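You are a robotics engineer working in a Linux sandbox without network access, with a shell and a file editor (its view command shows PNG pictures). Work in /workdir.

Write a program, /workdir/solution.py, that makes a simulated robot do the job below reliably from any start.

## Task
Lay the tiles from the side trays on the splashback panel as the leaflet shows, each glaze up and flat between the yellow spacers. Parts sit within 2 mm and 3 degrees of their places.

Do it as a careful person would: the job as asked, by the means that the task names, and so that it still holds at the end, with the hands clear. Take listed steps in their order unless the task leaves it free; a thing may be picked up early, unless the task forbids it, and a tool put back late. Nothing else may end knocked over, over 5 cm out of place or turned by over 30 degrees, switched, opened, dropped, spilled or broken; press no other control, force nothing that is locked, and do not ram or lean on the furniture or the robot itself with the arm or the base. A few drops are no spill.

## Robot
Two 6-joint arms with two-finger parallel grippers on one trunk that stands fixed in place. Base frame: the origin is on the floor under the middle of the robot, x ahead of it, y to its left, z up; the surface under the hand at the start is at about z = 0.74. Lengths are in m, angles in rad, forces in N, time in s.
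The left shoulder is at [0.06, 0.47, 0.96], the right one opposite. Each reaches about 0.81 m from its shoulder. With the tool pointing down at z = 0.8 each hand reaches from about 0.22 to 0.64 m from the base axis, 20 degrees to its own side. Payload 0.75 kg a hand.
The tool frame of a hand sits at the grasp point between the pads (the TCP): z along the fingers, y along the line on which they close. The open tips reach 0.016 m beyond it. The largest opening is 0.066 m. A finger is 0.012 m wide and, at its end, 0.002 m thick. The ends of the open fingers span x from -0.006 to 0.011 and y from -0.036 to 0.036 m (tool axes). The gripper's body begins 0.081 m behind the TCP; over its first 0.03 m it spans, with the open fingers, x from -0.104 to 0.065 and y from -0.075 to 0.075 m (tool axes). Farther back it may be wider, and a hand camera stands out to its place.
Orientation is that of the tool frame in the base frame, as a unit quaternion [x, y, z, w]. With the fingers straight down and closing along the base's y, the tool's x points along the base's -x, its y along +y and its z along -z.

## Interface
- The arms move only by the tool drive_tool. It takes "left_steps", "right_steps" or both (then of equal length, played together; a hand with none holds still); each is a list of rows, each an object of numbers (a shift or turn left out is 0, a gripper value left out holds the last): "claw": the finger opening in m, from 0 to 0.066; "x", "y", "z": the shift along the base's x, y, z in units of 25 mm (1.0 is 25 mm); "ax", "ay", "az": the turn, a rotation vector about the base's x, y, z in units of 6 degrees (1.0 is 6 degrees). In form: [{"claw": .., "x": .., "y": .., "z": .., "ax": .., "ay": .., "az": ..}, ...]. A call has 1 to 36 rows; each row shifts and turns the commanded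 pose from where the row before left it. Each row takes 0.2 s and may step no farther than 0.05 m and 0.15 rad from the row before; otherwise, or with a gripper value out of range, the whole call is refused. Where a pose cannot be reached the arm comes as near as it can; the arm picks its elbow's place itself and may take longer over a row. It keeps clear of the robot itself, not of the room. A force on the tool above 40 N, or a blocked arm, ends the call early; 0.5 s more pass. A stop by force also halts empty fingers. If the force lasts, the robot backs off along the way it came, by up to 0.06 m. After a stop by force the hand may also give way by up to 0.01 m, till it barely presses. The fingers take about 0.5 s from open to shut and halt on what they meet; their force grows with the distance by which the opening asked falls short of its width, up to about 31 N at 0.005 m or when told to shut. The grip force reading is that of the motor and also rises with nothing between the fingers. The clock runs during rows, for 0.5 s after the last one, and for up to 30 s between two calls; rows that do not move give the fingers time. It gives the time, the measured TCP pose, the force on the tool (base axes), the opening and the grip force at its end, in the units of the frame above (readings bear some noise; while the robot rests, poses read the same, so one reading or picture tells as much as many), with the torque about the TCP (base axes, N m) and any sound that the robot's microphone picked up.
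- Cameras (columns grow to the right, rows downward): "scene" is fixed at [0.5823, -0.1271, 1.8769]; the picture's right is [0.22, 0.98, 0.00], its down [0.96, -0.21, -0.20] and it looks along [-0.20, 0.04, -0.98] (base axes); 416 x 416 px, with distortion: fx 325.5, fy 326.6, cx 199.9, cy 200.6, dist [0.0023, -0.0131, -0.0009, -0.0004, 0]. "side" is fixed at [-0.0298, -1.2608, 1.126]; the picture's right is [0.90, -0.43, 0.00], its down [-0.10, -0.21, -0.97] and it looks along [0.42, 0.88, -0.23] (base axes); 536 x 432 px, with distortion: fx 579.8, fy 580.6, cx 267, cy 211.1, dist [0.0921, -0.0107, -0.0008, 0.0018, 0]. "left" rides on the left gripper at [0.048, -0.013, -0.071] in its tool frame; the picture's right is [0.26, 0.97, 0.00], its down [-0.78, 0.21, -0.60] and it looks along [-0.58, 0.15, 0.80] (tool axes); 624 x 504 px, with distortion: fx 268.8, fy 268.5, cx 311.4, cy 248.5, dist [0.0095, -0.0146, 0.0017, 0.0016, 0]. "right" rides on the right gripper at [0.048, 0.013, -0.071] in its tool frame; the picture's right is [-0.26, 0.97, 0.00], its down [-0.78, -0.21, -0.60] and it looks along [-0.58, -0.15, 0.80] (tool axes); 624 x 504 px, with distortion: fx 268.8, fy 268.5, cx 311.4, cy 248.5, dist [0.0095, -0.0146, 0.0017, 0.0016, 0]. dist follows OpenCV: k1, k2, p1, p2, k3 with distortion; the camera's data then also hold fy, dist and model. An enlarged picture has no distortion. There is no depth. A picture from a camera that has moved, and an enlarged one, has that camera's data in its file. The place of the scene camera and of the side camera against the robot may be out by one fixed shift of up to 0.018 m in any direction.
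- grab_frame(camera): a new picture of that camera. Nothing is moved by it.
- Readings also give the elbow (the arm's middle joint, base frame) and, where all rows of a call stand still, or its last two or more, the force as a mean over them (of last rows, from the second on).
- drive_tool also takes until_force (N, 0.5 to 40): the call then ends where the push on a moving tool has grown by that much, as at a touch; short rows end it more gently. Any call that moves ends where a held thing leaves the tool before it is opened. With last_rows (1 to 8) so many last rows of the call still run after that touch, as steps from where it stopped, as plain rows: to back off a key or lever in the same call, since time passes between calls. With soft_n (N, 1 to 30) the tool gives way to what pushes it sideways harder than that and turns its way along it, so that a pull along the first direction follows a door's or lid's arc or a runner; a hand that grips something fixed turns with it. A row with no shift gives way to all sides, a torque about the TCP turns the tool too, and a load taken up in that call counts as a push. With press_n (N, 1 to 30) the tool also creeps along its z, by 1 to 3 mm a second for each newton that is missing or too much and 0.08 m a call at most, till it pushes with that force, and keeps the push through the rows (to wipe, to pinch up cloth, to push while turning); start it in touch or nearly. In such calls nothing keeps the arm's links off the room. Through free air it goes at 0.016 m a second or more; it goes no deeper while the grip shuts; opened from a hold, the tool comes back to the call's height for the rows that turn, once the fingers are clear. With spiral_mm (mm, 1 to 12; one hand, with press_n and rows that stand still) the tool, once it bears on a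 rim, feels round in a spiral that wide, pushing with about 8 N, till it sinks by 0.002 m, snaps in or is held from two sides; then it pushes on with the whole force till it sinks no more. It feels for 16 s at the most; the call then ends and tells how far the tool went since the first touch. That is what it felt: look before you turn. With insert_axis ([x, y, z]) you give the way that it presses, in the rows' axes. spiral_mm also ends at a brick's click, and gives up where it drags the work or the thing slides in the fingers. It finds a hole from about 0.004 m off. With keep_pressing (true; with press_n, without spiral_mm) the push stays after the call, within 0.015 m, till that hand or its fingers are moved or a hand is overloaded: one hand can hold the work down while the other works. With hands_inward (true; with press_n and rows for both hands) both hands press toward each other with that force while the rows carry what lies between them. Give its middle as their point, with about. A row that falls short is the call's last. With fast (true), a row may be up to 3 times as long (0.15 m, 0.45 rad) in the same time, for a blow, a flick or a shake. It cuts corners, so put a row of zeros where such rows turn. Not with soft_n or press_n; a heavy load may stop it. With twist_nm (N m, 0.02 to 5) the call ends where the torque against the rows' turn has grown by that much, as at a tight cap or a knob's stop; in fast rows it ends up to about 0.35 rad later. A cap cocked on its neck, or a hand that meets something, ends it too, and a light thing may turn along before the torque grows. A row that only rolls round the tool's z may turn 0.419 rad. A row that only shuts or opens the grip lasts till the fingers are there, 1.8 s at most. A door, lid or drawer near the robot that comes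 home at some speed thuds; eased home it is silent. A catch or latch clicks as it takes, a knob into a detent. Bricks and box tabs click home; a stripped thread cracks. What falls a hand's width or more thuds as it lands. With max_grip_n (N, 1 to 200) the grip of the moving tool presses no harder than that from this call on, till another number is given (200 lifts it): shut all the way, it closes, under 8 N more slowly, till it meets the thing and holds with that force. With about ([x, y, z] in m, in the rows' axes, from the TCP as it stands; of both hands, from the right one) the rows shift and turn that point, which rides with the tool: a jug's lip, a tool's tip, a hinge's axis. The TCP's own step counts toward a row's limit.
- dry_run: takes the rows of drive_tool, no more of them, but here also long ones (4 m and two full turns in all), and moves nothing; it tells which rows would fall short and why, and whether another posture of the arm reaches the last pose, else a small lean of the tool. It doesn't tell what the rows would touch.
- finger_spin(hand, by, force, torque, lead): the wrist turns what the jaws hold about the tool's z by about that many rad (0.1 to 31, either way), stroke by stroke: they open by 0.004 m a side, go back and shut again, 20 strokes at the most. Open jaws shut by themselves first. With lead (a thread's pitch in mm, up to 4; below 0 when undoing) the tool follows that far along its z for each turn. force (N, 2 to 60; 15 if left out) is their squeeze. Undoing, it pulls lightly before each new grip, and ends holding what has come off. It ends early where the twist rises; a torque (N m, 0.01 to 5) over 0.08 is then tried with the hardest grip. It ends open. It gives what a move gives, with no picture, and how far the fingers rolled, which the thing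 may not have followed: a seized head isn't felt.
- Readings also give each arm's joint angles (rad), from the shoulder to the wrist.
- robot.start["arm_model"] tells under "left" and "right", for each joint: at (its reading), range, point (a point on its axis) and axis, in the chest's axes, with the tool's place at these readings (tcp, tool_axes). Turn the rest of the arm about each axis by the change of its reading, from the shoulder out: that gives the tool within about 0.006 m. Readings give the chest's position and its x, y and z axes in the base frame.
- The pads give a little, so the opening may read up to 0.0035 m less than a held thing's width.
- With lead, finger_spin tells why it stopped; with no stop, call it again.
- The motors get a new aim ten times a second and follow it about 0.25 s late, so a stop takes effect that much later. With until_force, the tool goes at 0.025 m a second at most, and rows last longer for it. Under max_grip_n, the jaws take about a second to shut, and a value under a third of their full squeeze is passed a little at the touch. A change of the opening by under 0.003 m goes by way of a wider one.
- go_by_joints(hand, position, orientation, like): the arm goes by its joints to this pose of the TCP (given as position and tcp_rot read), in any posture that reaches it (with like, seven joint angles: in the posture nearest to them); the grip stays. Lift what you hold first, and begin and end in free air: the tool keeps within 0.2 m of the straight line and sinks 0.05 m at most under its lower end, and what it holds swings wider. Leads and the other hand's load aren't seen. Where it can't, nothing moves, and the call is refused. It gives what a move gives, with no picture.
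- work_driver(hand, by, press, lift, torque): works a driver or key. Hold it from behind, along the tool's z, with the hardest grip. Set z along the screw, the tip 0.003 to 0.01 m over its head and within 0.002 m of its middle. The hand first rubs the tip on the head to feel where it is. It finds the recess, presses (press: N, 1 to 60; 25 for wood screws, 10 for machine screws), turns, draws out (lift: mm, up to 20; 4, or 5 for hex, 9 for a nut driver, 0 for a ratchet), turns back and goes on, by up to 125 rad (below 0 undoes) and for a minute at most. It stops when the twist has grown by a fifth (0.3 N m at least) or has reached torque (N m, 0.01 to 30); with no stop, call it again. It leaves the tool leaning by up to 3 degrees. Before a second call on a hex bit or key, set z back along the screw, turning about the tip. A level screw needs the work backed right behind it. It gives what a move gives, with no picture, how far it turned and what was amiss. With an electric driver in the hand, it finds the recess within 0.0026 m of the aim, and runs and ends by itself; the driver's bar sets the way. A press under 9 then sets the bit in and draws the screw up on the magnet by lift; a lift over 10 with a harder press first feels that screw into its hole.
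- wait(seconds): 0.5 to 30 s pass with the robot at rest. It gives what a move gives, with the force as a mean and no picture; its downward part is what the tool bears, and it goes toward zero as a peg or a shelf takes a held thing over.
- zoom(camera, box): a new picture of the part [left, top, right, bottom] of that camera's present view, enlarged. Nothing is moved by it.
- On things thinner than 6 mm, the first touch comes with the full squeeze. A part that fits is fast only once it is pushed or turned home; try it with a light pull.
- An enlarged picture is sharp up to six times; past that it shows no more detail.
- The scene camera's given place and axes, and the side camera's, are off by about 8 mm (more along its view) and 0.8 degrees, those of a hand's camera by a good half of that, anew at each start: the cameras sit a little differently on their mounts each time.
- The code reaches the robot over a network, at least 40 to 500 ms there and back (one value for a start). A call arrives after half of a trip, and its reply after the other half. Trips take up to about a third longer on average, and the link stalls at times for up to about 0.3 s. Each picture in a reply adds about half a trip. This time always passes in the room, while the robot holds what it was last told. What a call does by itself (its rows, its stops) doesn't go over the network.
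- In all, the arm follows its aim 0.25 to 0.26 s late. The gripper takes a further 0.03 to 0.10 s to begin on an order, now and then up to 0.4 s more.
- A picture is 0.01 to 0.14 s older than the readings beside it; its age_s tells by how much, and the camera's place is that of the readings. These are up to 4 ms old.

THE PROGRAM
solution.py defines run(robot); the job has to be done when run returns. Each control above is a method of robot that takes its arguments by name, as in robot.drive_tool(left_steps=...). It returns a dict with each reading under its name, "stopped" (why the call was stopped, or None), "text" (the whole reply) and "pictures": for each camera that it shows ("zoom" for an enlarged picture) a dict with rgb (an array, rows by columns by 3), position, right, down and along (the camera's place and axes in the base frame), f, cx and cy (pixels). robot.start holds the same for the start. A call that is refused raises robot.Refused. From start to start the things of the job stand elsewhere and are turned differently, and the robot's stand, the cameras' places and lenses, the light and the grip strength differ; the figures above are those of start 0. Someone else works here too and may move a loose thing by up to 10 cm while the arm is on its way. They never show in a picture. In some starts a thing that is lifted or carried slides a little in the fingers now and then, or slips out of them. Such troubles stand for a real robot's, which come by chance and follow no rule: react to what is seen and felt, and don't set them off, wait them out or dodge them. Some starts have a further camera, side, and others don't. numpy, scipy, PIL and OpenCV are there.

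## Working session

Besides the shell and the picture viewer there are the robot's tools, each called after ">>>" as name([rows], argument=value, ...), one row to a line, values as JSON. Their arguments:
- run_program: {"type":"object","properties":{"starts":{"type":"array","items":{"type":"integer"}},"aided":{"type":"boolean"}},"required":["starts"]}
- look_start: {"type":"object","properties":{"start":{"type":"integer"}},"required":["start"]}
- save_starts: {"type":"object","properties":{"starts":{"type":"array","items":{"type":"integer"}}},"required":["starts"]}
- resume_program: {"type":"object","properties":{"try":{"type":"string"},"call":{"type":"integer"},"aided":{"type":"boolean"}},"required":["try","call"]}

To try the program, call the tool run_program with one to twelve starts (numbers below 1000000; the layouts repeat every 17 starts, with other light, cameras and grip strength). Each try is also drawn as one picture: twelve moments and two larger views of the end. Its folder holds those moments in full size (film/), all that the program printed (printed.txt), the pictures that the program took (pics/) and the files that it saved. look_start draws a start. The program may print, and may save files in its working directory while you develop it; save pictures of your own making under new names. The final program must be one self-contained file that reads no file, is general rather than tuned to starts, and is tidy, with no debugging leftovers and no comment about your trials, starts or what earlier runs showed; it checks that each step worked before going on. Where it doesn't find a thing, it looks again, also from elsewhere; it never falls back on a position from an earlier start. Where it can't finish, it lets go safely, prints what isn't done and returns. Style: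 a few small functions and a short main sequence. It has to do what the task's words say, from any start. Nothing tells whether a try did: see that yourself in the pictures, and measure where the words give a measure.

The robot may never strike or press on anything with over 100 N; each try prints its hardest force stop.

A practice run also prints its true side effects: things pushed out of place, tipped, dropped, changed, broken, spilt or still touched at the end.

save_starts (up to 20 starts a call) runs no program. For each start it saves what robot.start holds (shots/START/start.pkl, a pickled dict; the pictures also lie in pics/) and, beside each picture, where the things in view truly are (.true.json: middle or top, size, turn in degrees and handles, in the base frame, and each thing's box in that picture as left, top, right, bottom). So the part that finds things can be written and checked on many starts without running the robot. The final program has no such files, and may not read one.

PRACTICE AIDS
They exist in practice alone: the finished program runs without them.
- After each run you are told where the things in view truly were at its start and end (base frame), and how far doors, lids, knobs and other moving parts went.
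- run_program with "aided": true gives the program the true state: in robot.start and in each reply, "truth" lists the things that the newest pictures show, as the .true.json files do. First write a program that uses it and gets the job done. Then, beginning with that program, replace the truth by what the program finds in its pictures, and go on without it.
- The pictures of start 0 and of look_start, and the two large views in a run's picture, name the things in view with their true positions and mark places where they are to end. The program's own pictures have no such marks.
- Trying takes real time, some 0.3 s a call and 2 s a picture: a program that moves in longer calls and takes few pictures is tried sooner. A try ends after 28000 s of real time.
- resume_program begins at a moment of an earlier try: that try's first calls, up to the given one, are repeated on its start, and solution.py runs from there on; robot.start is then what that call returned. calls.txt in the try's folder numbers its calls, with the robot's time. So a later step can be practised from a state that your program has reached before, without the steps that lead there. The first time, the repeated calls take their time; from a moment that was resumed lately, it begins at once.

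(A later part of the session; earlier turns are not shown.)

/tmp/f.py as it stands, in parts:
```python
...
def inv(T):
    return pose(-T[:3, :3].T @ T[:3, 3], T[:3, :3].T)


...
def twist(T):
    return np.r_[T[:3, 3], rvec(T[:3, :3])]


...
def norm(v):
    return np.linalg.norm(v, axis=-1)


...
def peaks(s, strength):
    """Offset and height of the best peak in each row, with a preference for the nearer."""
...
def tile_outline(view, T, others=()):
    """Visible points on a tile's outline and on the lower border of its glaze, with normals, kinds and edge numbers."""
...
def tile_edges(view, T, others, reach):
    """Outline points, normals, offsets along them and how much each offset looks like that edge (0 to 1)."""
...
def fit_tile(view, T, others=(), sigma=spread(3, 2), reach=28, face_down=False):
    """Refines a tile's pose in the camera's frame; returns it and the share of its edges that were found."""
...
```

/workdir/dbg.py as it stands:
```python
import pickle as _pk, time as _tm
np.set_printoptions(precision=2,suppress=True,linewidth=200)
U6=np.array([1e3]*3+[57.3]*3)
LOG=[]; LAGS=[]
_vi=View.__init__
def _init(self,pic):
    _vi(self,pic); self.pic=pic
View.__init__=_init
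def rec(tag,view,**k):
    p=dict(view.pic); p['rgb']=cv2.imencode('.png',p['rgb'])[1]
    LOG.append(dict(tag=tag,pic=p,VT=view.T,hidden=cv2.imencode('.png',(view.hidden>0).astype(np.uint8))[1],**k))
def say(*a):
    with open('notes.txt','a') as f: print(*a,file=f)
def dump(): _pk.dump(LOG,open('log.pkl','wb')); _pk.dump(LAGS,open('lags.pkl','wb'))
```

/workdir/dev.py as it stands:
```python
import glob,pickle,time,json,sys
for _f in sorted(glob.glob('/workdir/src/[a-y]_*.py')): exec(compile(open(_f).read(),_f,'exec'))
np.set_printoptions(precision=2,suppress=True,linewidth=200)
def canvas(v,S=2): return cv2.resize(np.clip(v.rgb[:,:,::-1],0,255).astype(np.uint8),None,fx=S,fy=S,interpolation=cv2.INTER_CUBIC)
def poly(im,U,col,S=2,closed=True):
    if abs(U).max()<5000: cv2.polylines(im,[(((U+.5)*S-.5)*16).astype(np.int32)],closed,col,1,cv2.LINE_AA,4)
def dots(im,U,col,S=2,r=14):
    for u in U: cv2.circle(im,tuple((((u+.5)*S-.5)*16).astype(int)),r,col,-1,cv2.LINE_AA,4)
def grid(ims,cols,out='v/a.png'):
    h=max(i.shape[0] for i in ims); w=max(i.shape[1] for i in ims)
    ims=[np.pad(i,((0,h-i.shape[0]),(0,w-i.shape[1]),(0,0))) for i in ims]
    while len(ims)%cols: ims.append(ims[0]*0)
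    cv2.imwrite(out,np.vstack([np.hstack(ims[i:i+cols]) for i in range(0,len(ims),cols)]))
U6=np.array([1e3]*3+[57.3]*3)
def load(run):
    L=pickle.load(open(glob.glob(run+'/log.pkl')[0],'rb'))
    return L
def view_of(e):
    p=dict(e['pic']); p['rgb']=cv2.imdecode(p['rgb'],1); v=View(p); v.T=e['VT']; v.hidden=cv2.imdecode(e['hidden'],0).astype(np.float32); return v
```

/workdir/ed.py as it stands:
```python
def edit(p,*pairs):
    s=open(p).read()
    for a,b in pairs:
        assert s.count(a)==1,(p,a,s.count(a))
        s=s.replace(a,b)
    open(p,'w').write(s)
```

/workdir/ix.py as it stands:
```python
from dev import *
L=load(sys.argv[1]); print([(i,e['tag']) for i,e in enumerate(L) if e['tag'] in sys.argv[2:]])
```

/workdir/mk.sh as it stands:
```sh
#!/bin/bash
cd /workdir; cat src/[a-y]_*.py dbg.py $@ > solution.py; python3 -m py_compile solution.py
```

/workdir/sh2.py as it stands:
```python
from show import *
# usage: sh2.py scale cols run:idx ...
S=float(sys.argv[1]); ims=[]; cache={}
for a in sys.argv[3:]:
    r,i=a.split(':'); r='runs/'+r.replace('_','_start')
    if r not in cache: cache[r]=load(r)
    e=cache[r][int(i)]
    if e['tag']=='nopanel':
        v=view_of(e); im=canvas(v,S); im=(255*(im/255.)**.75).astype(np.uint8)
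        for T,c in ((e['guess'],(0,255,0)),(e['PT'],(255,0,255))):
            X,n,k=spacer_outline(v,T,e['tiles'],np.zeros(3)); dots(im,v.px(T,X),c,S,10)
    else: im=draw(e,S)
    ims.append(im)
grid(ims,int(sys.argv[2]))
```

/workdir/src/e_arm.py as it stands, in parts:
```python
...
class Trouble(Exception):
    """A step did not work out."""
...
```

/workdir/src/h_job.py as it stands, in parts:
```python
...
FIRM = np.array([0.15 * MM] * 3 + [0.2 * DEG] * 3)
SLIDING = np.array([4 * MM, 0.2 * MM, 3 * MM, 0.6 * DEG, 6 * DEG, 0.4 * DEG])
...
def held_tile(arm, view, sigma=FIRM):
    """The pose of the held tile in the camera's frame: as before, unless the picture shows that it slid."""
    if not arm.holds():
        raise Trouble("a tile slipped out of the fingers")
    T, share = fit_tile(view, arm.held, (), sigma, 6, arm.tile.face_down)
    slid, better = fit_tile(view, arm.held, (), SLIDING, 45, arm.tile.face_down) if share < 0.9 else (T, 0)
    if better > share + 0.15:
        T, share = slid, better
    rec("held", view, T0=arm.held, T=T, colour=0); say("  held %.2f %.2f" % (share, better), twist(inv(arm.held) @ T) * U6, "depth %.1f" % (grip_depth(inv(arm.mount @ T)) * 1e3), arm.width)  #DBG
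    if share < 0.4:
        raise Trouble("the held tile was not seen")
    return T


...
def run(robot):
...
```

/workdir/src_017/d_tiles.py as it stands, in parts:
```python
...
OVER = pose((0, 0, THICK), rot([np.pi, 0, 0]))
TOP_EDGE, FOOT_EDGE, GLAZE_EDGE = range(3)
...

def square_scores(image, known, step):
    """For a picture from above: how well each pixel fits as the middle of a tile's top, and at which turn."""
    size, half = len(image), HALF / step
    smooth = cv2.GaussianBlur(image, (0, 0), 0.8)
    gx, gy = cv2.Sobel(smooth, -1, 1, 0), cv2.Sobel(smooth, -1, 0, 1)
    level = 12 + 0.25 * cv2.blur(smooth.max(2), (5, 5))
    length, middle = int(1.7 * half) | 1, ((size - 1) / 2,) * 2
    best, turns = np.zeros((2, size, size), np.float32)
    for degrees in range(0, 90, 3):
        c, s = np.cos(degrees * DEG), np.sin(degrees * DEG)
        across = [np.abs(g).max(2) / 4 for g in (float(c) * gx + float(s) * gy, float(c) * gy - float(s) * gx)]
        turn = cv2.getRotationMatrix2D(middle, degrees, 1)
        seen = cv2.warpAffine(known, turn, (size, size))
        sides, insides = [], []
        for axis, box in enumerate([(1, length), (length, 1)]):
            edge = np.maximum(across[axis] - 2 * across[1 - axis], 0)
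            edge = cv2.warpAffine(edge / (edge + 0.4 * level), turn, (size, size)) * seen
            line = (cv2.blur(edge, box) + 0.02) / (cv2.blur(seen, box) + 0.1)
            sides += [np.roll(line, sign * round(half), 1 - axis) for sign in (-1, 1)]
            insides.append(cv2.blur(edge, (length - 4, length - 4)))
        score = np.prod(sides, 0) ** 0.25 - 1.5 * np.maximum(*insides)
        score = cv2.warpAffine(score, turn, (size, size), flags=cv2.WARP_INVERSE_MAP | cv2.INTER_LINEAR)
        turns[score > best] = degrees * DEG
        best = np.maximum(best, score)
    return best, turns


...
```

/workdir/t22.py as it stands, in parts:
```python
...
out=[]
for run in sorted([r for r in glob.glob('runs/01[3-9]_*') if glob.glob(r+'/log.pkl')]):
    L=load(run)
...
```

```bash
cd /workdir; python3 ix.py runs/019_start18 held lay pick | head -70; cat show.py; head -30 runs/019_start18/notes.txt | cut -c1-200
```

```text
[(4, 'pick'), (5, 'pick'), (6, 'held'), (7, 'lay'), (8, 'lay'), (9, 'lay'), (10, 'lay'), (16, 'pick'), (17, 'pick'), (18, 'held'), (19, 'lay'), (20, 'lay'), (21, 'lay'), (27, 'pick'), (28, 'pick'), (29, 'held'), (35, 'pick'), (36, 'pick'), (37, 'held'), (43, 'pick'), (44, 'pick'), (45, 'held'), (46, 'lay'), (47, 'lay'), (48, 'lay'), (51, 'pick'), (52, 'pick'), (53, 'held'), (54, 'lay'), (55, 'lay'), (56, 'lay'), (59, 'pick'), (65, 'pick'), (66, 'pick'), (67, 'held'), (69, 'pick'), (70, 'pick'), (71, 'held'), (72, 'lay'), (73, 'lay'), (74, 'lay'), (77, 'pick'), (78, 'pick'), (79, 'held'), (80, 'lay'), (81, 'lay'), (82, 'lay'), (85, 'pick'), (86, 'pick'), (87, 'held'), (88, 'lay'), (89, 'lay'), (90, 'lay'), (93, 'pick'), (94, 'pick'), (95, 'held'), (96, 'lay'), (97, 'lay'), (98, 'lay'), (101, 'pick'), (102, 'pick'), (103, 'held'), (104, 'lay'), (105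, 'lay'), (106, 'lay'), (109, 'pick'), (110, 'pick'), (111, 'held'), (113, 'pick'), (114, 'pick'), (115, 'held'), (116, 'lay'), (117, 'lay'), (118, 'lay'), (121, 'pick'), (122, 'pick'), (123, 'held'), (124, 'lay'), (125, 'lay'), (126, 'lay'), (129, 'pick'), (130, 'pick'), (131, 'held'), (133, 'pick'), (134, 'pick'), (135, 'held'), (137, 'pick'), (139, 'pick'), (140, 'pick'), (141, 'held'), (161, 'pick'), (164, 'pick'), (165, 'pick'), (166, 'held'), (168, 'pick'), (169, 'pick'), (170, 'held'), (176, 'pick'), (178, 'pick'), (179, 'pick'), (180, 'held'), (201, 'pick'), (202, 'pick'), (203, 'held'), (204, 'lay'), (205, 'lay'), (206, 'lay'), (209, 'pick'), (229, 'pick'), (249, 'pick'), (269, 'pick'), (289, 'pick'), (309, 'pick'), (311, 'pick'), (312, 'pick'), (313, 'held'), (314, 'lay'), (315, 'lay'), (316, 'lay'), (317, 'lay'), (320, 'pick'), (321, 'pick'), (322, 'held'), (323, 'lay'), (324, 'lay'), (325, 'lay'), (328, 'pick'), (329, 'pick'), (330, 'held'), (332, 'pick'), (333, 'pick'), (334, 'held'), (335, 'lay'), (336, 'lay'), (337, 'lay'), (340, 'pick'), (341, 'pick'), (342, 'held'), (343, 'lay'), (344, 'lay'), (345, 'lay'), (348, 'pick'), (349, 'pick'), (350, 'held'), (351, 'lay'), (352, 'lay'), (353, 'lay'), (356, 'pick'), (357, 'pick'), (358, 'held'), (359, 'lay'), (360, 'lay'), (361, 'lay')]
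from dev import *
def draw(e,S=1.5):
    v=view_of(e); im=canvas(v,S); im=(255*(im/255.)**.75).astype(np.uint8)
    T=e['H'] if 'H' in e else e.get('T')
    if T is not None and 'colour' in e:
        X,n,k,_=tile_outline(v,T); dots(im,v.px(T,X),(0,0,255),S,12)
    if 'cell' in e:
        X,n,k=spacer_outline(v,e['T'],e['laid']+[inv(e['T'])@e['H']],np.zeros(3)); dots(im,v.px(e['T'],X),(255,0,255),S,10)
    cv2.putText(im,'%s %s'%(e['tag'],e.get('h','')),(5,20),0,.7,(0,255,0),2)
    return im
if __name__=='__main__':
    L=load(sys.argv[1]); S=float(sys.argv[2]); cols=int(sys.argv[3])
    if len(sys.argv)==4: print([(i,e['tag']) for i,e in enumerate(L)])
    else: grid([draw(L[int(i)],S) for i in sys.argv[4:]],cols)
panel [ 410.63 -222.02  761.      0.      0.      1.04]
first fix right panel 1.00 [  0.99   1.   270.  ] [  1.27 -10.09  25.25  73.21 -40.36 -20.39  -6.56 -16.1    0.54]
first fix left panel 0.93 [  1.     0.86 243.  ] [-15.53   8.84  -1.7   61.85  49.12 -43.58  -8.01 -10.69  -1.13]
survey 16 whi(0.67 2.11 1.04) whi(0.67 2.10 1.04) whi(0.66 2.09 1.04) blu(0.66 1.10 2.46) whi(0.64 2.08 1.04) whi(0.63 2.08 1.04) blu(0.63 1.15 2.28) bla(0.63 0.66 1.13) whi(0.62 2.03 1.04) whi(0.62 2
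MOVE (2, 4) white right direct [ 619.5  -372.19   84.01] lean 38 back -0 t 59.9
 spot 1.00 [10.55 13.65 -8.97  2.99  3.38  0.37] 3.53
 pick 0.98 [-0.04  1.87  0.26 -0.24 -0.14  0.06] white [48. 54. 51.] [34. 33. 27.] [166. 182. 184.] [-14.5, -0.8, 5.5]
 pick 1.00 [ 0.23 -0.01 -0.11 -0.17  0.12 -0.05] white [47. 53. 51.] [33. 33. 26.] [187. 205. 208.] [-10.3, -0.1, 4.8]
  held 0.99 0.00 [ 0.18 -0.12  0.38 -0.02  0.17 -0.25] depth 4.3 0.0467
  held 0.96 0.00 [-0.12  0.01 -0.14 -0.02 -0.09  0.01] depth 4.1 0.0467
 lay z 31.3 roll 8 panel 0.94 [  0.93   0.96 164.  ] [-4.04 -8.02 -2.89  0.31  1.18  0.53] aside 7.85 above -3.4 [-1.7, -2.7, 3.6] 1.289
  held 0.83 0.83 [-0.12  0.05 -0.15 -0.01 -0.11  0.  ] depth 4.1 0.0467
 lay z 16.2 roll 10 panel 0.98 [  0.95   1.   164.  ] [-0.81 -3.2  -3.06 -0.9   0.24 -0.15] aside 2.72 above -3.1 [-14.5, -19.9, 4.3] 1.342
  held 0.94 0.94 [-0.1   0.1  -0.02  0.01 -2.62 -0.05] depth 4.3 0.0467
 lay z 6.7 roll 10 panel 0.97 [  0.94   1.   172.  ] [ 2.15  0.38  2.66  0.19 -2.77  0.05] aside 2.20 above 3.9 [1.6, 1.9, 3.6] 1.347
  held 0.96 0.96 [ 1.03  0.04 -0.09  0.11 -6.67  0.04] depth 4.2 0.0467
 lay z 6.7 roll 10 panel 0.98 [  0.97   0.99 138.  ] [ 0.62  0.93  0.27  0.13 -6.65  0.29] aside 1.24 above 3.2 [-4.0, -6.8, 4.8] 1.373
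TROUBLE a tile cannot be laid as it is held 99.0
survey 16 whi*0.348,-0.002(0.76 2.39 1.07) unshown []
MOVE (2, 4) white left direct [347.88  -2.19   0.  ] lean 42 back -0 t 117.5
 examine 1.00 [-2.94  4.29 -4.53 -1.4   2.    0.09]
  on panel [-61.61 225.28 -21.53  -1.38   2.02  -0.95]
MOVE (2, 4) white left direct [344.95   2.1    0.09] lean 42 back -0 t 128.2
 spot 1.00 [ 0.63  0.12 -0.05  0.55 -0.17  0.16] 0.89
 pick 1.00 [-1.17 -1.02 -0.51 -0.08 -0.28 -0.31] white [59. 67. 62.] [45. 44. 36.] [239. 241. 228.] [-4.5, 9.2, 5.7]
 pick 1.00 [-0.44 -0.43  0.13  0.03  0.05  0.11] white [55. 61. 57.] [41. 40. 31.] [233. 234. 222.] [-2.1, 3.8, 4.4]
  held 0.77 0.77 [-0.03  0.16 -0.03  0.16  0.1   0.03] depth 5.8 0.0467
  held 0.80 0.80 [ 0.76 -0.06  0.2  -0.13 -1.34  0.04] depth 5.9 0.0467
 lay z 28.0 roll 0 panel 0.95 [  0.96   0.94 173.  ] [-1.59 -0.38 -4.29  1.4  -1.98  0.69] aside 1.91 above -2.9 [-12.0, 16.8, 4.2] 1.224
  held 0.81 0.81 [-1.12  0.01  1.69 -0.05 -2.31 -0.02] depth 7.6 0.0467
```

```bash
cd /workdir; python3 sh2.py 0.9 3 019_18:17 019_18:18 019_18:19 019_18:20 019_18:21 019_18:28 019_18:29 019_18:36 019_18:37
```

```text
(no output)
```

View /workdir/v/a.png

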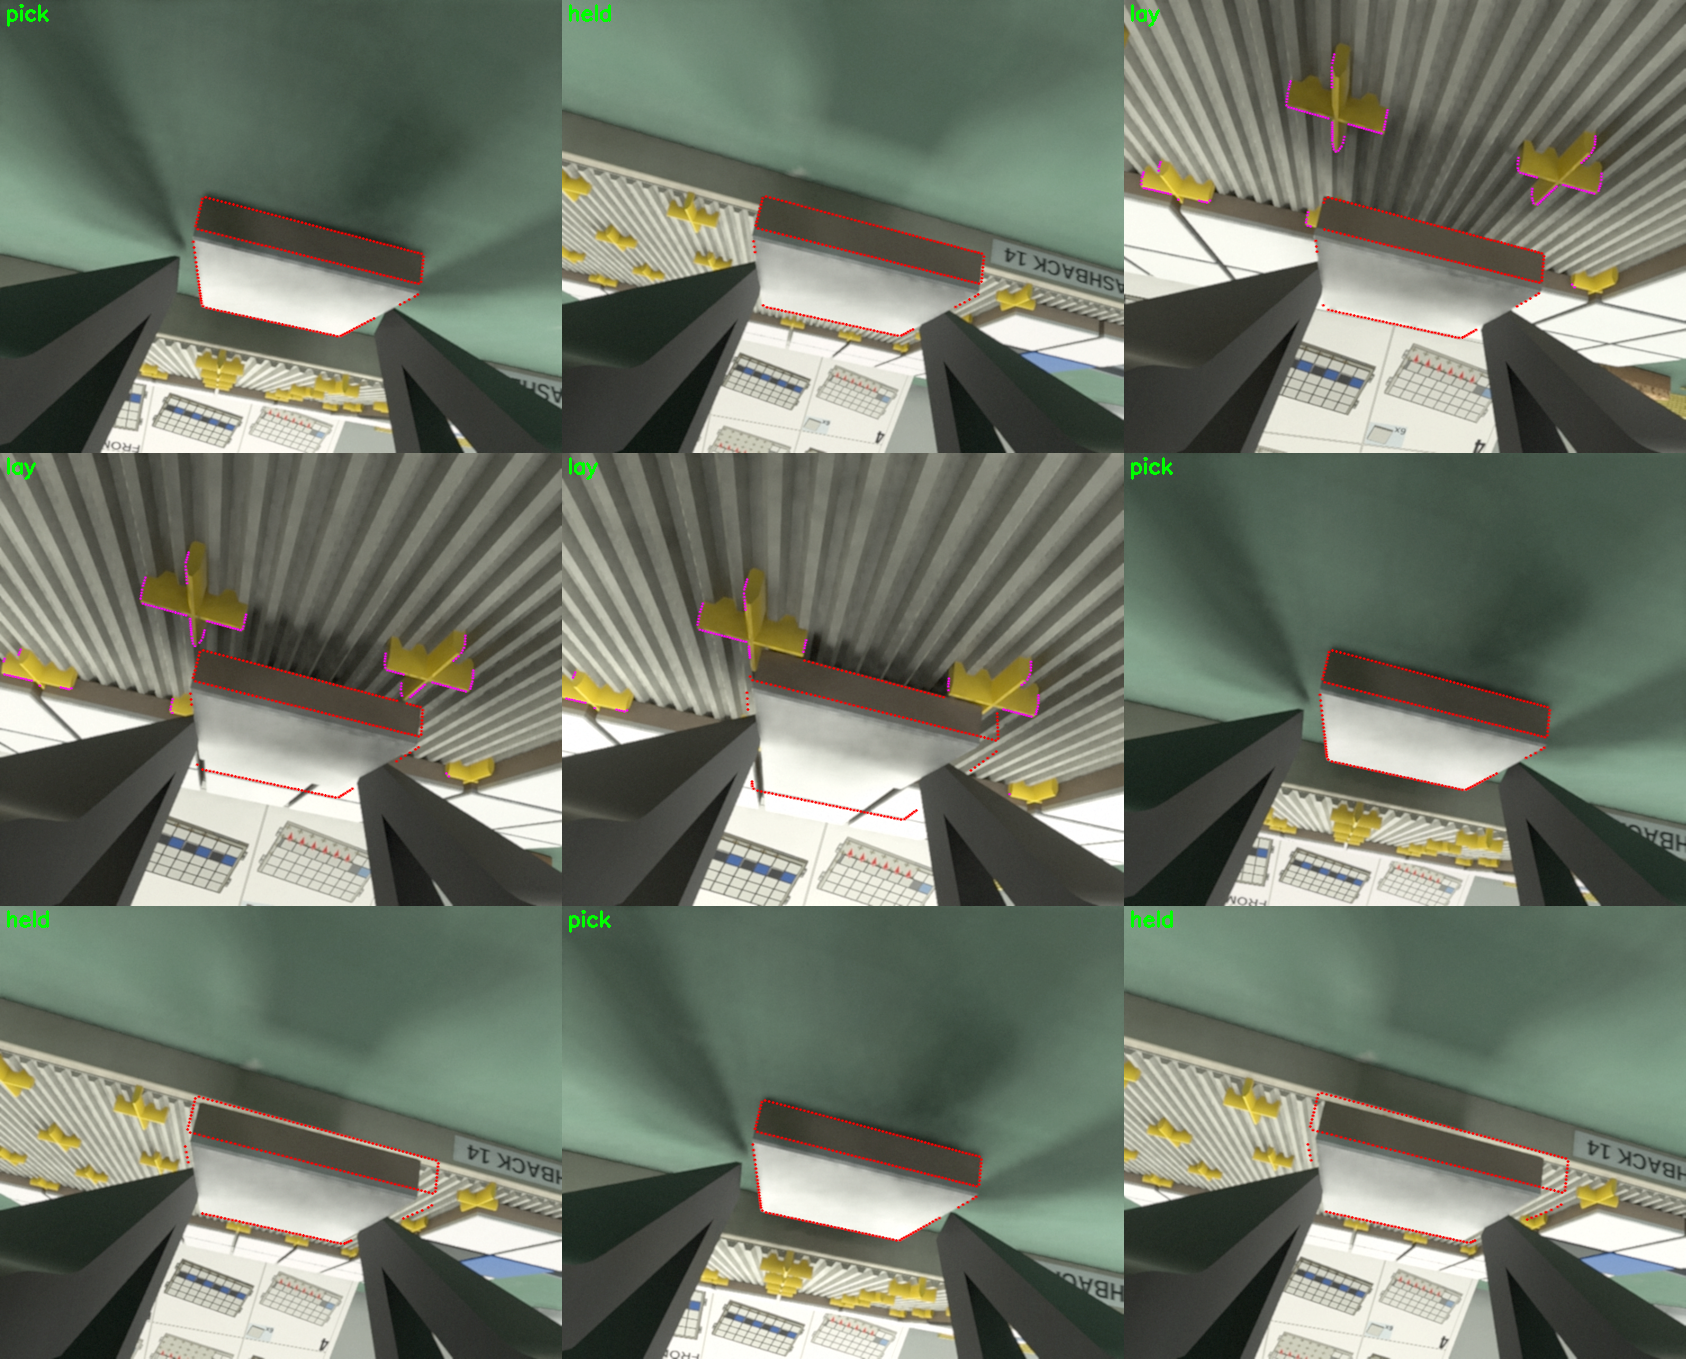

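```bash
cd /workdir; cat dev.py; ./mk.sh; cat > t23.py <<'E'
from dev import *
from multiprocessing import Pool
def shares(view,T):
    X,n,kind,edge=tile_outline(view,T,())
    e=tile_edges(view,T,(),2)
    if e is None: return [0,0,0]
    off,w=peaks(e[2],e[3]); ok=(abs(off)<1.2)&(w>.25)
    return [ok[kind==k].mean() if (kind==k).any() else np.nan for k in range(3)]
def work(run):
    L=load(run); out=[]; held=None
    for i,e in enumerate(L):
        if e['tag']=='held': T0,T=e['T0'],e['T']; sig=FIRM*[2,3,2,3,2,3]
        elif e['tag']=='lay': T0,T=held,e['H']; sig=FIRM
        else: continue
        v=view_of(e)
        A,sa=fit_tile(v,T0,(),sig,6)
        B,sb=fit_tile(v,T0,(),SLIDING,45) if sa<.9 else (A,0)
        out.append(dict(run=run[5:].replace('start',''),i=i,tag=e['tag'],T0=T0,A=A,sa=sa,B=B,sb=sb,ka=shares(v,A),kb=shares(v,B)))
        if e['tag']=='held' or norm(twist(inv(held)@T)/FIRM)>4: held=T
    return out
if __name__=='__main__':
    R=sorted([r for r in glob.glob('runs/01[3-9]_*') if glob.glob(r+'/log.pkl') and '017' not in r])
    with Pool(4) as p: O=sum(p.map(work,R),[])
    pickle.dump(O,open('held.pkl','wb'))
E
nproc; time OMP_NUM_THREADS=1 python3 t23.py
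cat > t23b.py <<'E'
from dev import *
O=pickle.load(open('held.pkl','rb'))
print(len(O))
for o in O:
    if o['sb']>o['sa']+.15: print(o['run'],o['i'],o['tag'],'%.2f %.2f'%(o['sa'],o['sb']),np.array(o['ka']),np.array(o['kb']),(twist(inv(o['T0'])@o['B'])*U6)[[0,2,4]])
S=[o for o in O if o['sb']<=o['sa']+.15]
print(np.nanpercentile([o['ka'][2] for o in S],[0,.5,1,2,5,10,50]))
E
python3 t23b.py
```

```text
import glob,pickle,time,json,sys
for _f in sorted(glob.glob('/workdir/src/[a-y]_*.py')): exec(compile(open(_f).read(),_f,'exec'))
np.set_printoptions(precision=2,suppress=True,linewidth=200)
def canvas(v,S=2): return cv2.resize(np.clip(v.rgb[:,:,::-1],0,255).astype(np.uint8),None,fx=S,fy=S,interpolation=cv2.INTER_CUBIC)
def poly(im,U,col,S=2,closed=True):
    if abs(U).max()<5000: cv2.polylines(im,[(((U+.5)*S-.5)*16).astype(np.int32)],closed,col,1,cv2.LINE_AA,4)
def dots(im,U,col,S=2,r=14):
    for u in U: cv2.circle(im,tuple((((u+.5)*S-.5)*16).astype(int)),r,col,-1,cv2.LINE_AA,4)
def grid(ims,cols,out='v/a.png'):
    h=max(i.shape[0] for i in ims); w=max(i.shape[1] for i in ims)
    ims=[np.pad(i,((0,h-i.shape[0]),(0,w-i.shape[1]),(0,0))) for i in ims]
    while len(ims)%cols: ims.append(ims[0]*0)
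    cv2.imwrite(out,np.vstack([np.hstack(ims[i:i+cols]) for i in range(0,len(ims),cols)]))
U6=np.array([1e3]*3+[57.3]*3)
def load(run):
    L=pickle.load(open(glob.glob(run+'/log.pkl')[0],'rb'))
    return L
def view_of(e):
    p=dict(e['pic']); p['rgb']=cv2.imdecode(p['rgb'],1); v=View(p); v.T=e['VT']; v.hidden=cv2.imdecode(e['hidden'],0).astype(np.float32); return v
2
2025
013_0 29 lay 0.12 0.99 [0.27 0.   0.  ] [1.   0.94 1.  ] [-0.58  0.52  2.42]
013_0 47 lay 0.13 0.81 [0.16 0.   0.18] [0.61 1.   1.  ] [ 0.52 -0.07 -4.66]
013_0 63 lay 0.76 0.95 [0.57 0.92 0.91] [0.97 0.97 0.9 ] [-0.2   0.54 -0.34]
013_0 75 lay 0.34 0.99 [0.73 0.   0.  ] [1.   0.94 1.  ] [-0.64  0.79  2.42]
013_0 76 lay 0.76 1.00 [0.49 0.91 1.  ] [1. 1. 1.] [-0.15 -0.12  0.93]
013_0 107 lay 0.36 0.90 [0.6  0.27 0.  ] [0.85 1.   0.92] [-0.8   1.76  0.69]
013_0 133 held 0.68 1.00 [0.25 0.93 1.  ] [1. 1. 1.] [ 0.42  1.57 -0.34]
013_0 143 lay 0.73 0.96 [0.54 0.95 0.95] [0.98 0.95 0.95] [-0.14  0.73 -0.35]
013_1 164 lay 0.79 0.99 [0.52 1.   1.  ] [1.   0.97 1.  ] [-0.35  0.16  1.26]
013_13 10 lay 0.74 0.91 [0.45 0.93 1.  ] [0.78 1.   1.  ] [-0.41  0.27  0.56]
013_13 27 lay 0.77 1.00 [0.72 0.93 1.  ] [1. 1. 1.] [-0.42  0.29  1.15]
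013_13 73 lay 0.07 0.76 [0.11 0.   0.12] [1.   0.37 1.  ] [ 0.12 -2.64  0.39]
013_13 85 lay 0.59 1.00 [0.84 0.95 0.  ] [1. 1. 1.] [-0.4   0.53  1.61]
013_13 119 lay 0.64 0.95 [0.43 1.   0.85] [1.   1.   0.85] [-0.28  0.7  -0.28]
013_13 123 lay 0.54 0.87 [0.66 0.9  0.08] [0.85 0.95 0.83] [-0.95  2.12  0.42]
013_13 124 lay 0.52 0.86 [0.21 0.95 0.65] [0.96 0.72 0.83] [ 0.57 -0.8   0.39]
013_13 125 lay 0.56 0.90 [0.93 0.07 0.33] [0.93 0.85 0.85] [ 0.02 -0.07 -0.66]
013_13 140 lay 0.69 0.90 [0.59 0.88 0.82] [0.96 0.95 0.82] [-0.19  0.71 -0.39]
013_13 142 lay 0.42 0.94 [0.46 1.   0.  ] [0.98 0.97 0.86] [-0.86  0.81  3.07]
013_13 143 lay 0.67 0.90 [0.39 1.   0.83] [0.9  1.   0.83] [-0.09 -0.23  1.34]
013_13 144 lay 0.41 0.93 [0.84 0.14 0.  ] [0.98 0.93 0.85] [-0.19  0.18  1.12]
013_13 145 lay 0.69 0.91 [0.46 1.   0.8 ] [0.94 0.89 0.87] [ 0.54  0.19 -0.8 ]
013_13 146 lay 0.63 0.86 [0.4  0.78 0.85] [0.89 0.82 0.83] [-0.65 -0.08  1.41]
013_13 147 lay 0.41 0.94 [0.87 0.09 0.  ] [0.96 1.   0.85] [-0.27  0.23  1.32]
013_13 148 lay 0.54 0.87 [0.94 0.21 0.27] [0.88 0.92 0.85] [ 0.1  -0.08  0.51]
013_13 206 lay 0.75 0.98 [0.55 1.   0.95] [1.   1.   0.95] [ 0.16  0.1  -1.13]
013_2 19 lay 0.05 0.87 [0.15 0.   0.  ] [0.97 1.   0.64] [ 1.17 -0.43 -7.7 ]
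013_2 86 lay 0.08 0.93 [0.04 0.18 0.  ] [0.98 0.94 0.83] [ 1.3  -0.31 -7.02]
013_2 87 lay 0.08 0.94 [0.22 0.   0.  ] [0.99 1.   0.83] [  2.09  -0.21 -11.52]
013_2 88 lay 0.18 0.75 [0.24 0.09 0.21] [0.95 0.95 0.27] [-1.12  1.56 -2.73]
013_2 102 lay 0.46 0.88 [0.72 0.95 0.  ] [0.83 1.   0.85] [-0.25  1.09  0.41]
013_2 112 lay 0.47 0.89 [0.88 0.02 0.35] [0.98 1.   0.63] [ 0.1   0.01 -1.54]
013_2 125 lay 0.07 1.00 [0.12 0.   0.  ] [1. 1. 1.] [-0.99  0.45  6.49]
013_2 148 lay 0.69 0.97 [0.49 1.   0.91] [1.   1.   0.91] [-0.21  0.59 -0.34]
013_2 149 lay 0.63 0.97 [0.98 0.   0.82] [1.   1.   0.87] [ 1.21 -1.61 -1.15]
013_2 158 lay 0.67 1.00 [0.38 0.84 1.  ] [1. 1. 1.] [-0.36  0.88  0.11]
013_2 160 lay 0.78 0.98 [0.57 0.91 1.  ] [1.   0.93 1.  ] [-0.16  0.59  0.02]
013_2 161 lay 0.06 1.00 [0.12 0.   0.  ] [1. 1. 1.] [-0.71  0.41  6.22]
013_2 171 lay 0.68 0.99 [0.36 0.85 1.  ] [1.   0.95 1.  ] [-0.39  0.92 -0.11]
013_2 183 lay 0.64 0.93 [0.73 0.62 0.53] [0.91 0.86 1.  ] [-0.48  0.55  0.65]
013_2 185 lay 0.13 0.94 [0.36 0.   0.  ] [0.89 0.95 1.  ] [-0.56  0.4   2.81]
013_2 189 lay 0.29 0.93 [0.65 0.   0.  ] [0.9  0.88 1.  ] [-0.15  0.2   1.02]
013_3 6 held 0.17 1.00 [0.31 0.2  0.  ] [1. 1. 1.] [-0.43 -3.9   2.18]
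013_3 159 lay 0.80 0.97 [0.62 1.   0.91] [1.   1.   0.91] [-0.14  0.46 -0.4 ]
013_3 173 lay 0.42 0.99 [0.31 0.09 1.  ] [0.98 1.   1.  ] [-0.62 -2.28  4.76]
013_3 175 lay 0.14 1.00 [0.31 0.1  0.  ] [1. 1. 1.] [-0.65  0.04  2.44]
013_5 107 lay 0.74 0.96 [0.37 0.85 1.  ] [1.   0.85 1.  ] [-0.33  0.06  0.85]
013_5 113 held 0.75 0.96 [0.4  0.92 1.  ] [0.96 0.92 1.  ] [ 1.03  1.4  -0.35]
013_5 120 lay 0.23 0.92 [0.43 0.   0.09] [0.94 1.   0.91] [ 0.38 -0.03 -3.58]
013_5 156 lay 0.10 1.00 [0.22 0.   0.  ] [1. 1. 1.] [-0.92  0.12  5.58]
014_0 103 lay 0.78 0.95 [0.63 0.97 0.87] [1.   1.   0.85] [-0.74  0.74  0.33]
014_2 74 lay 0.45 0.85 [0.41 0.98 0.  ] [0.67 1.   1.  ] [ 0.25  0.01 -2.66]
014_2 102 lay 0.20 1.00 [0.46 0.06 0.  ] [1. 1. 1.] [ 0.07 -2.44 -2.2 ]
014_2 104 lay 0.76 0.99 [0.52 0.97 0.98] [1.   0.97 0.98] [ 0.07  0.3  -0.72]
014_2 143 held 0.12 1.00 [0.24 0.06 0.  ] [1. 1. 1.] [-0.25 -4.44 -0.16]
014_2 240 held 0.70 1.00 [0.4  0.93 1.  ] [1. 1. 1.] [-0.15  1.47  0.11]
014_7 16 lay 0.08 0.97 [0.23 0.01 0.  ] [1.   0.93 1.  ] [-0.54 -3.39  1.31]
014_7 166 lay 0.10 0.98 [0.26 0.02 0.  ] [0.95 1.   1.  ] [ 0.11 -1.8  -2.78]
015_11 9 lay 0.09 0.99 [0.25 0.04 0.  ] [0.98 1.   1.  ] [ 0.83 -0.01 -6.9 ]
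015_11 10 lay 0.06 0.92 [0.16 0.03 0.  ] [0.9  0.98 0.91] [  2.26  -0.11 -13.49]
015_11 26 held 0.70 1.00 [0.16 0.91 1.  ] [1. 1. 1.] [ 0.07 -2.03  0.62]
015_11 74 held 0.73 1.00 [0.41 0.93 1.  ] [0.99 1.   1.  ] [-0.07  1.3   0.17]
015_11 200 lay 0.12 0.95 [0.3 0.  0. ] [0.92 0.92 1.  ] [-1.11 -1.39  0.34]
015_12 164 lay 0.37 1.00 [0.2 0.  1. ] [1. 1. 1.] [-1.54 -3.73  8.39]
015_12 165 lay 0.16 1.00 [0.36 0.07 0.  ] [1. 1. 1.] [-0.6  -0.05  3.24]
015_12 166 lay 0.11 0.99 [0.27 0.   0.  ] [0.97 1.   1.  ] [-0.93  0.96  3.37]
015_12 275 lay 0.82 0.99 [0.65 0.87 1.  ] [0.97 1.   1.  ] [-0.57  0.76  0.27]
015_14 9 lay 0.76 0.97 [0.52 0.75 0.98] [0.92 1.   1.  ] [-0.58 -0.04  0.15]
015_14 64 held 0.40 0.62 [0.43 0.38 0.39] [0.52 0.69 0.68] [ 0.05  1.87 -0.52]
015_14 66 lay 0.68 0.89 [0.35 0.98 0.93] [0.75 0.98 1.  ] [-0.05 -0.66  1.12]
015_14 108 lay 0.04 0.84 [0.11 0.   0.  ] [0.91 1.   0.62] [ 0.71  0.05 -7.25]
015_14 109 lay 0.03 0.92 [0.06 0.   0.02] [1.   0.95 0.8 ] [ 1.33 -0.34 -6.85]
015_14 160 lay 0.67 0.94 [0.46 0.86 0.88] [0.99 0.91 0.88] [-0.23  0.73 -0.46]
015_14 192 held 0.09 0.90 [0.19 0.08 0.  ] [0.71 1.   1.  ] [-1.07 -4.32 20.81]
015_14 240 held 0.81 0.98 [0.83 0.88 0.7 ] [0.99 0.93 1.  ] [-0.29  0.4  -0.86]
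015_5 132 held 0.27 1.00 [0.36 0.11 0.3 ] [1. 1. 1.] [ 2.56 -0.29 -3.04]
015_5 238 held 0.74 0.97 [0.41 0.94 1.  ] [0.99 0.94 1.  ] [-0.04  1.3   0.1 ]
018_15 7 lay 0.07 0.97 [0.18 0.03 0.  ] [1.   0.91 1.  ] [-0.36 -2.57  0.23]
018_15 19 lay 0.79 0.97 [0.47 1.   1.  ] [0.91 1.   1.  ] [-0.36  0.04  0.83]
018_15 24 held 0.80 0.99 [0.52 0.93 1.  ] [0.99 1.   1.  ] [0.12 1.61 0.43]
018_15 89 lay 0.27 0.98 [0.7 0.1 0. ] [1.   0.93 1.  ] [-0.37 -3.21  0.31]
018_15 91 lay 0.07 0.92 [0.09 0.03 0.05] [0.97 0.92 0.85] [ 0.82 -0.01 -5.02]
018_16 9 lay 0.04 0.93 [0.1 0.  0. ] [0.88 1.   0.91] [ 1.26 -0.17 -7.32]
018_16 266 lay 0.22 0.97 [0.47 0.07 0.  ] [0.92 1.   1.  ] [-0.24 -2.47 -0.1 ]
018_18 72 lay 0.73 0.95 [0.34 0.87 1.  ] [0.98 0.86 1.  ] [-0.23 -0.17  0.63]
018_20 36 lay 0.06 0.60 [0.16 0.   0.  ] [0.72 0.97 0.21] [-3.    2.56 -5.54]
018_20 37 lay 0.62 0.88 [0.73 0.93 0.17] [0.97 0.95 0.68] [ 3.92 -2.96 -3.52]
019_15 65 lay 0.15 0.95 [0.28 0.14 0.  ] [0.9 1.  1. ] [ 0.37 -1.43 -2.28]
019_15 125 lay 0.42 1.00 [0.25 0.   0.93] [1. 1. 1.] [ 0.38 -0.28 -4.21]
019_15 203 lay 0.67 0.98 [0.52 0.95 0.58] [1.   0.94 1.  ] [ 0.08  0.06 -1.52]
019_15 204 lay 0.79 1.00 [0.53 1.   1.  ] [1. 1. 1.] [-0.17 -0.05  1.32]
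019_16 152 lay 0.29 0.97 [0.25 0.   0.54] [1.   1.   0.92] [ 0.09  0.06 -3.57]
019_16 174 held 0.42 1.00 [0.22 0.15 1.  ] [1. 1. 1.] [-0.61 -2.46  3.83]
019_16 177 lay 0.57 0.99 [0.83 0.97 0.  ] [1.   0.95 1.  ] [-0.25  0.08  1.72]
019_16 183 lay 0.10 0.98 [0.24 0.01 0.  ] [0.95 1.   1.  ] [-0.82 -2.21  3.63]
019_16 185 lay 0.34 1.00 [0.27 1.   0.  ] [1. 1. 1.] [ 0.43  0.04 -2.58]
019_16 186 lay 0.42 1.00 [0.2  1.   0.38] [1. 1. 1.] [ 0.94  0.06 -4.78]
019_18 9 lay 0.19 0.94 [0.23 0.12 0.23] [0.88 0.93 1.  ] [-0.1  -0.02 -2.62]
019_18 10 lay 0.05 0.96 [0.07 0.05 0.02] [0.98 0.91 1.  ] [ 1.03 -0.09 -6.67]
019_18 19 lay 0.62 0.80 [0.39 0.49 1.  ] [0.98 0.49 1.  ] [ 0.76  0.2  -1.34]
019_18 20 lay 0.65 0.81 [0.17 0.72 1.  ] [0.88 0.64 1.  ] [-1.12  1.69 -2.31]
019_18 21 lay 0.48 0.66 [0.04 0.35 1.  ] [0.81 0.11 0.93] [-4.75  5.95 -6.74]
019_18 29 held 0.57 0.88 [0.91 0.   1.  ] [0.96 0.76 0.95] [-6.38  2.35  1.75]
019_18 37 held 0.58 0.84 [0.93 0.   1.  ] [0.98 0.68 0.92] [-8.75  3.21  2.49]
019_20 35 lay 0.13 0.99 [0.3 0.  0. ] [1.   1.   0.96] [ 0.64  0.03 -4.74]
019_20 167 lay 0.51 1.00 [0.59 0.97 0.  ] [1. 1. 1.] [ 0.12  0.1  -1.78]
[0.   0.76 0.83 0.87 0.93 1.   1.  ]
real	0m57.881s
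user	1m45.692s
sys	0m6.619s
```

```bash
cd /workdir; python3 - <<'E'
from ed import edit
edit('src/d_tiles.py',
('''def square_scores(''','''def border_shows(view, T):
    """Whether the border of the glaze is where the pose has it; unlike the outline, it shows on any background."""
    edges, border = tile_edges(view, T, (), 2), tile_outline(view, T)[2] == GLAZE_EDGE
    if edges is None or not border.any():
        return False
    offset, weight = peaks(*edges[2:])
    return ((abs(offset) < 1.2) & (weight > 0.25))[border].mean() > 0.7


def square_scores('''))
edit('src/h_job.py',
('''    if better > share + 0.15:
        T, share = slid, better
''','''    in_place = border_shows(view, T @ OVER if arm.tile.face_down else T)
    if better > max(share + 0.15, 0.9 if in_place else 0):
        T, share = slid, better
'''),
('''    if share < 0.4:
        raise Trouble("the held''','''    if share < 0.4 and not in_place:
        raise Trouble("the held'''))
E
grep -h TROUBLE runs/01[3-9]_*/notes.txt | sed -E 's/ [0-9.]+$//' | cut -c1-70 | sort | uniq -c | sort -rn; for r in runs/01[3-9]_*; do echo $r $(grep -c TROUBLE $r/notes.txt); done; grep -A3 -B3 "pick 0.00" runs/019_start18/notes.txt | cut -c1-160 | head -30
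```

```text
    497 TROUBLE a stray tile was not made out
     64 TROUBLE no black tile can be brought to its place
     37 TROUBLE no white tile can be brought to its place
     30 TROUBLE the spacers were not seen
     24 TROUBLE the fingers did not get down beside a tile
     21 TROUBLE a tile is not where it was
     18 TROUBLE SAB dropped
     11 TROUBLE SAB not flat
      9 TROUBLE a tile slipped out of the fingers
      7 TROUBLE a tile was lost from sight
      7 TROUBLE a tile cannot be laid as it is held
      5 TROUBLE stopped in row 4 (right hand): the held thing left the tool; t
      5 TROUBLE a tile did not go between the spacers
      4 TROUBLE stopped in row 10 (right hand): the held thing left the tool; 
      3 TROUBLE stopped in row 9 (right hand): the held thing left the tool; t
      3 TROUBLE a tile has another colour than it seemed
      2 TROUBLE the left arm stopped: stopped in row 7 (left hand): the held t
      2 TROUBLE the left arm stopped: stopped in row 4 (left hand): the held t
      2 TROUBLE the fingers closed on nothing
      2 TROUBLE stopped in row 7 (right hand): the held thing left the tool; t
      2 TROUBLE stopped in row 11 (right hand): the held thing left the tool; 
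      2 TROUBLE in clear_hands stopped in row 1 (left hand): the held thing le
      2 TROUBLE a tile does not lie flat
      1 TROUBLE the right arm stopped: stopped in row 4 (right hand): the held
      1 TROUBLE the right arm stopped: stopped in row 3 (right hand): the forc
      1 TROUBLE the right arm stopped: stopped in row 11 (right hand): the hel
      1 TROUBLE the right arm stopped: stopped in row 1 (right hand): the held
      1 TROUBLE the left arm stopped: stopped in row 3 (left hand): the force 
      1 TROUBLE the left arm stopped: stopped in row 13 (left hand): the held 
      1 TROUBLE the fingers did not close on a tile
      1 TROUBLE stopped in row 9 (left hand): the held thing left the tool; th
      1 TROUBLE stopped in row 8 (right hand): the held thing left the tool; t
      1 TROUBLE stopped in row 7 (left hand): the held thing left the tool; th
      1 TROUBLE stopped in row 6 (left hand): the held thing left the tool; th
      1 TROUBLE stopped in row 5 (right hand): the held thing left the tool; t
      1 TROUBLE stopped in row 4 (left hand): the held thing left the tool; th
      1 TROUBLE stopped in row 4 (left hand): the force on the tool passed its
      1 TROUBLE stopped in row 3 (right hand): the force on the tool passed it
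      1 TROUBLE stopped in row 2 (left hand): the force on the tool passed its
      1 TROUBLE stopped in row 18 (right hand): the held thing left the tool; 
      1 TROUBLE stopped in row 17 (left hand): the held thing left the tool; t
      1 TROUBLE stopped in row 12 (right hand): the held thing left the tool; 
      1 TROUBLE stopped in row 10 (left hand): the held thing left the tool; t
      1 TROUBLE stopped in row 1 (right hand): the held thing left the tool; t
      1 TROUBLE in clear_hands stopped in row 2 (right hand): the held thing l
      1 TROUBLE in clear_hands stopped in row 1 (right hand): the held thing l
      1 SAB TROUBLE a tile was lost from sight
      1 SAB TROUBLE a tile slipped out of the fingers
runs/013_start0 7
runs/013_start1 1
runs/013_start13 10
runs/013_start2 23
runs/013_start3 6
runs/013_start5 17
runs/014_start0 3
runs/014_start10 3
runs/014_start2 10
runs/014_start5 504
runs/014_start6 2
runs/014_start7 5
runs/015_start11 10
runs/015_start12 16
runs/015_start14 12
runs/015_start5 10
runs/016_start2 0
runs/016_start9 0
runs/017_start2 1
runs/017_start9 2
runs/018_start15 31
runs/018_start16 31
runs/018_start18 31
runs/018_start20 9
runs/019_start15 5
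runs/019_start16 3
runs/019_start18 31
runs/019_start20 1
 laid 0.98 0.98 panel 0.86 [  0.96   0.76 139.  ] [-0.33 -0.52  0.03  0.01 -0.04 -0.  ] white
MOVE (2, 5) white right stage [ 664.5  -529.69   -9.  ] lean 18 back 1 t 331.7
 spot 1.00 [-0.31 -1.21 -0.71 -0.6   0.98 -0.72] 0.68
 pick 0.00 [ 0.   -0.01 -0.   -0.    0.   -0.  ] black [64. 77. 77.] [63. 76. 77.] [67. 81. 82.] [-9.9, 0.8, 3.2]
TROUBLE a tile was lost from sight 340.7
survey 14 whi*0.687,-0.455(0.58 2.02 1.04) unshown []
MOVE (2, 5) white right stage [ 687.   -454.69  -15.  ] lean 22 back 0 t 347.7
```

```bash
cd /workdir; ./mk.sh; cp -r src src_020
```

```text
(no output)
```

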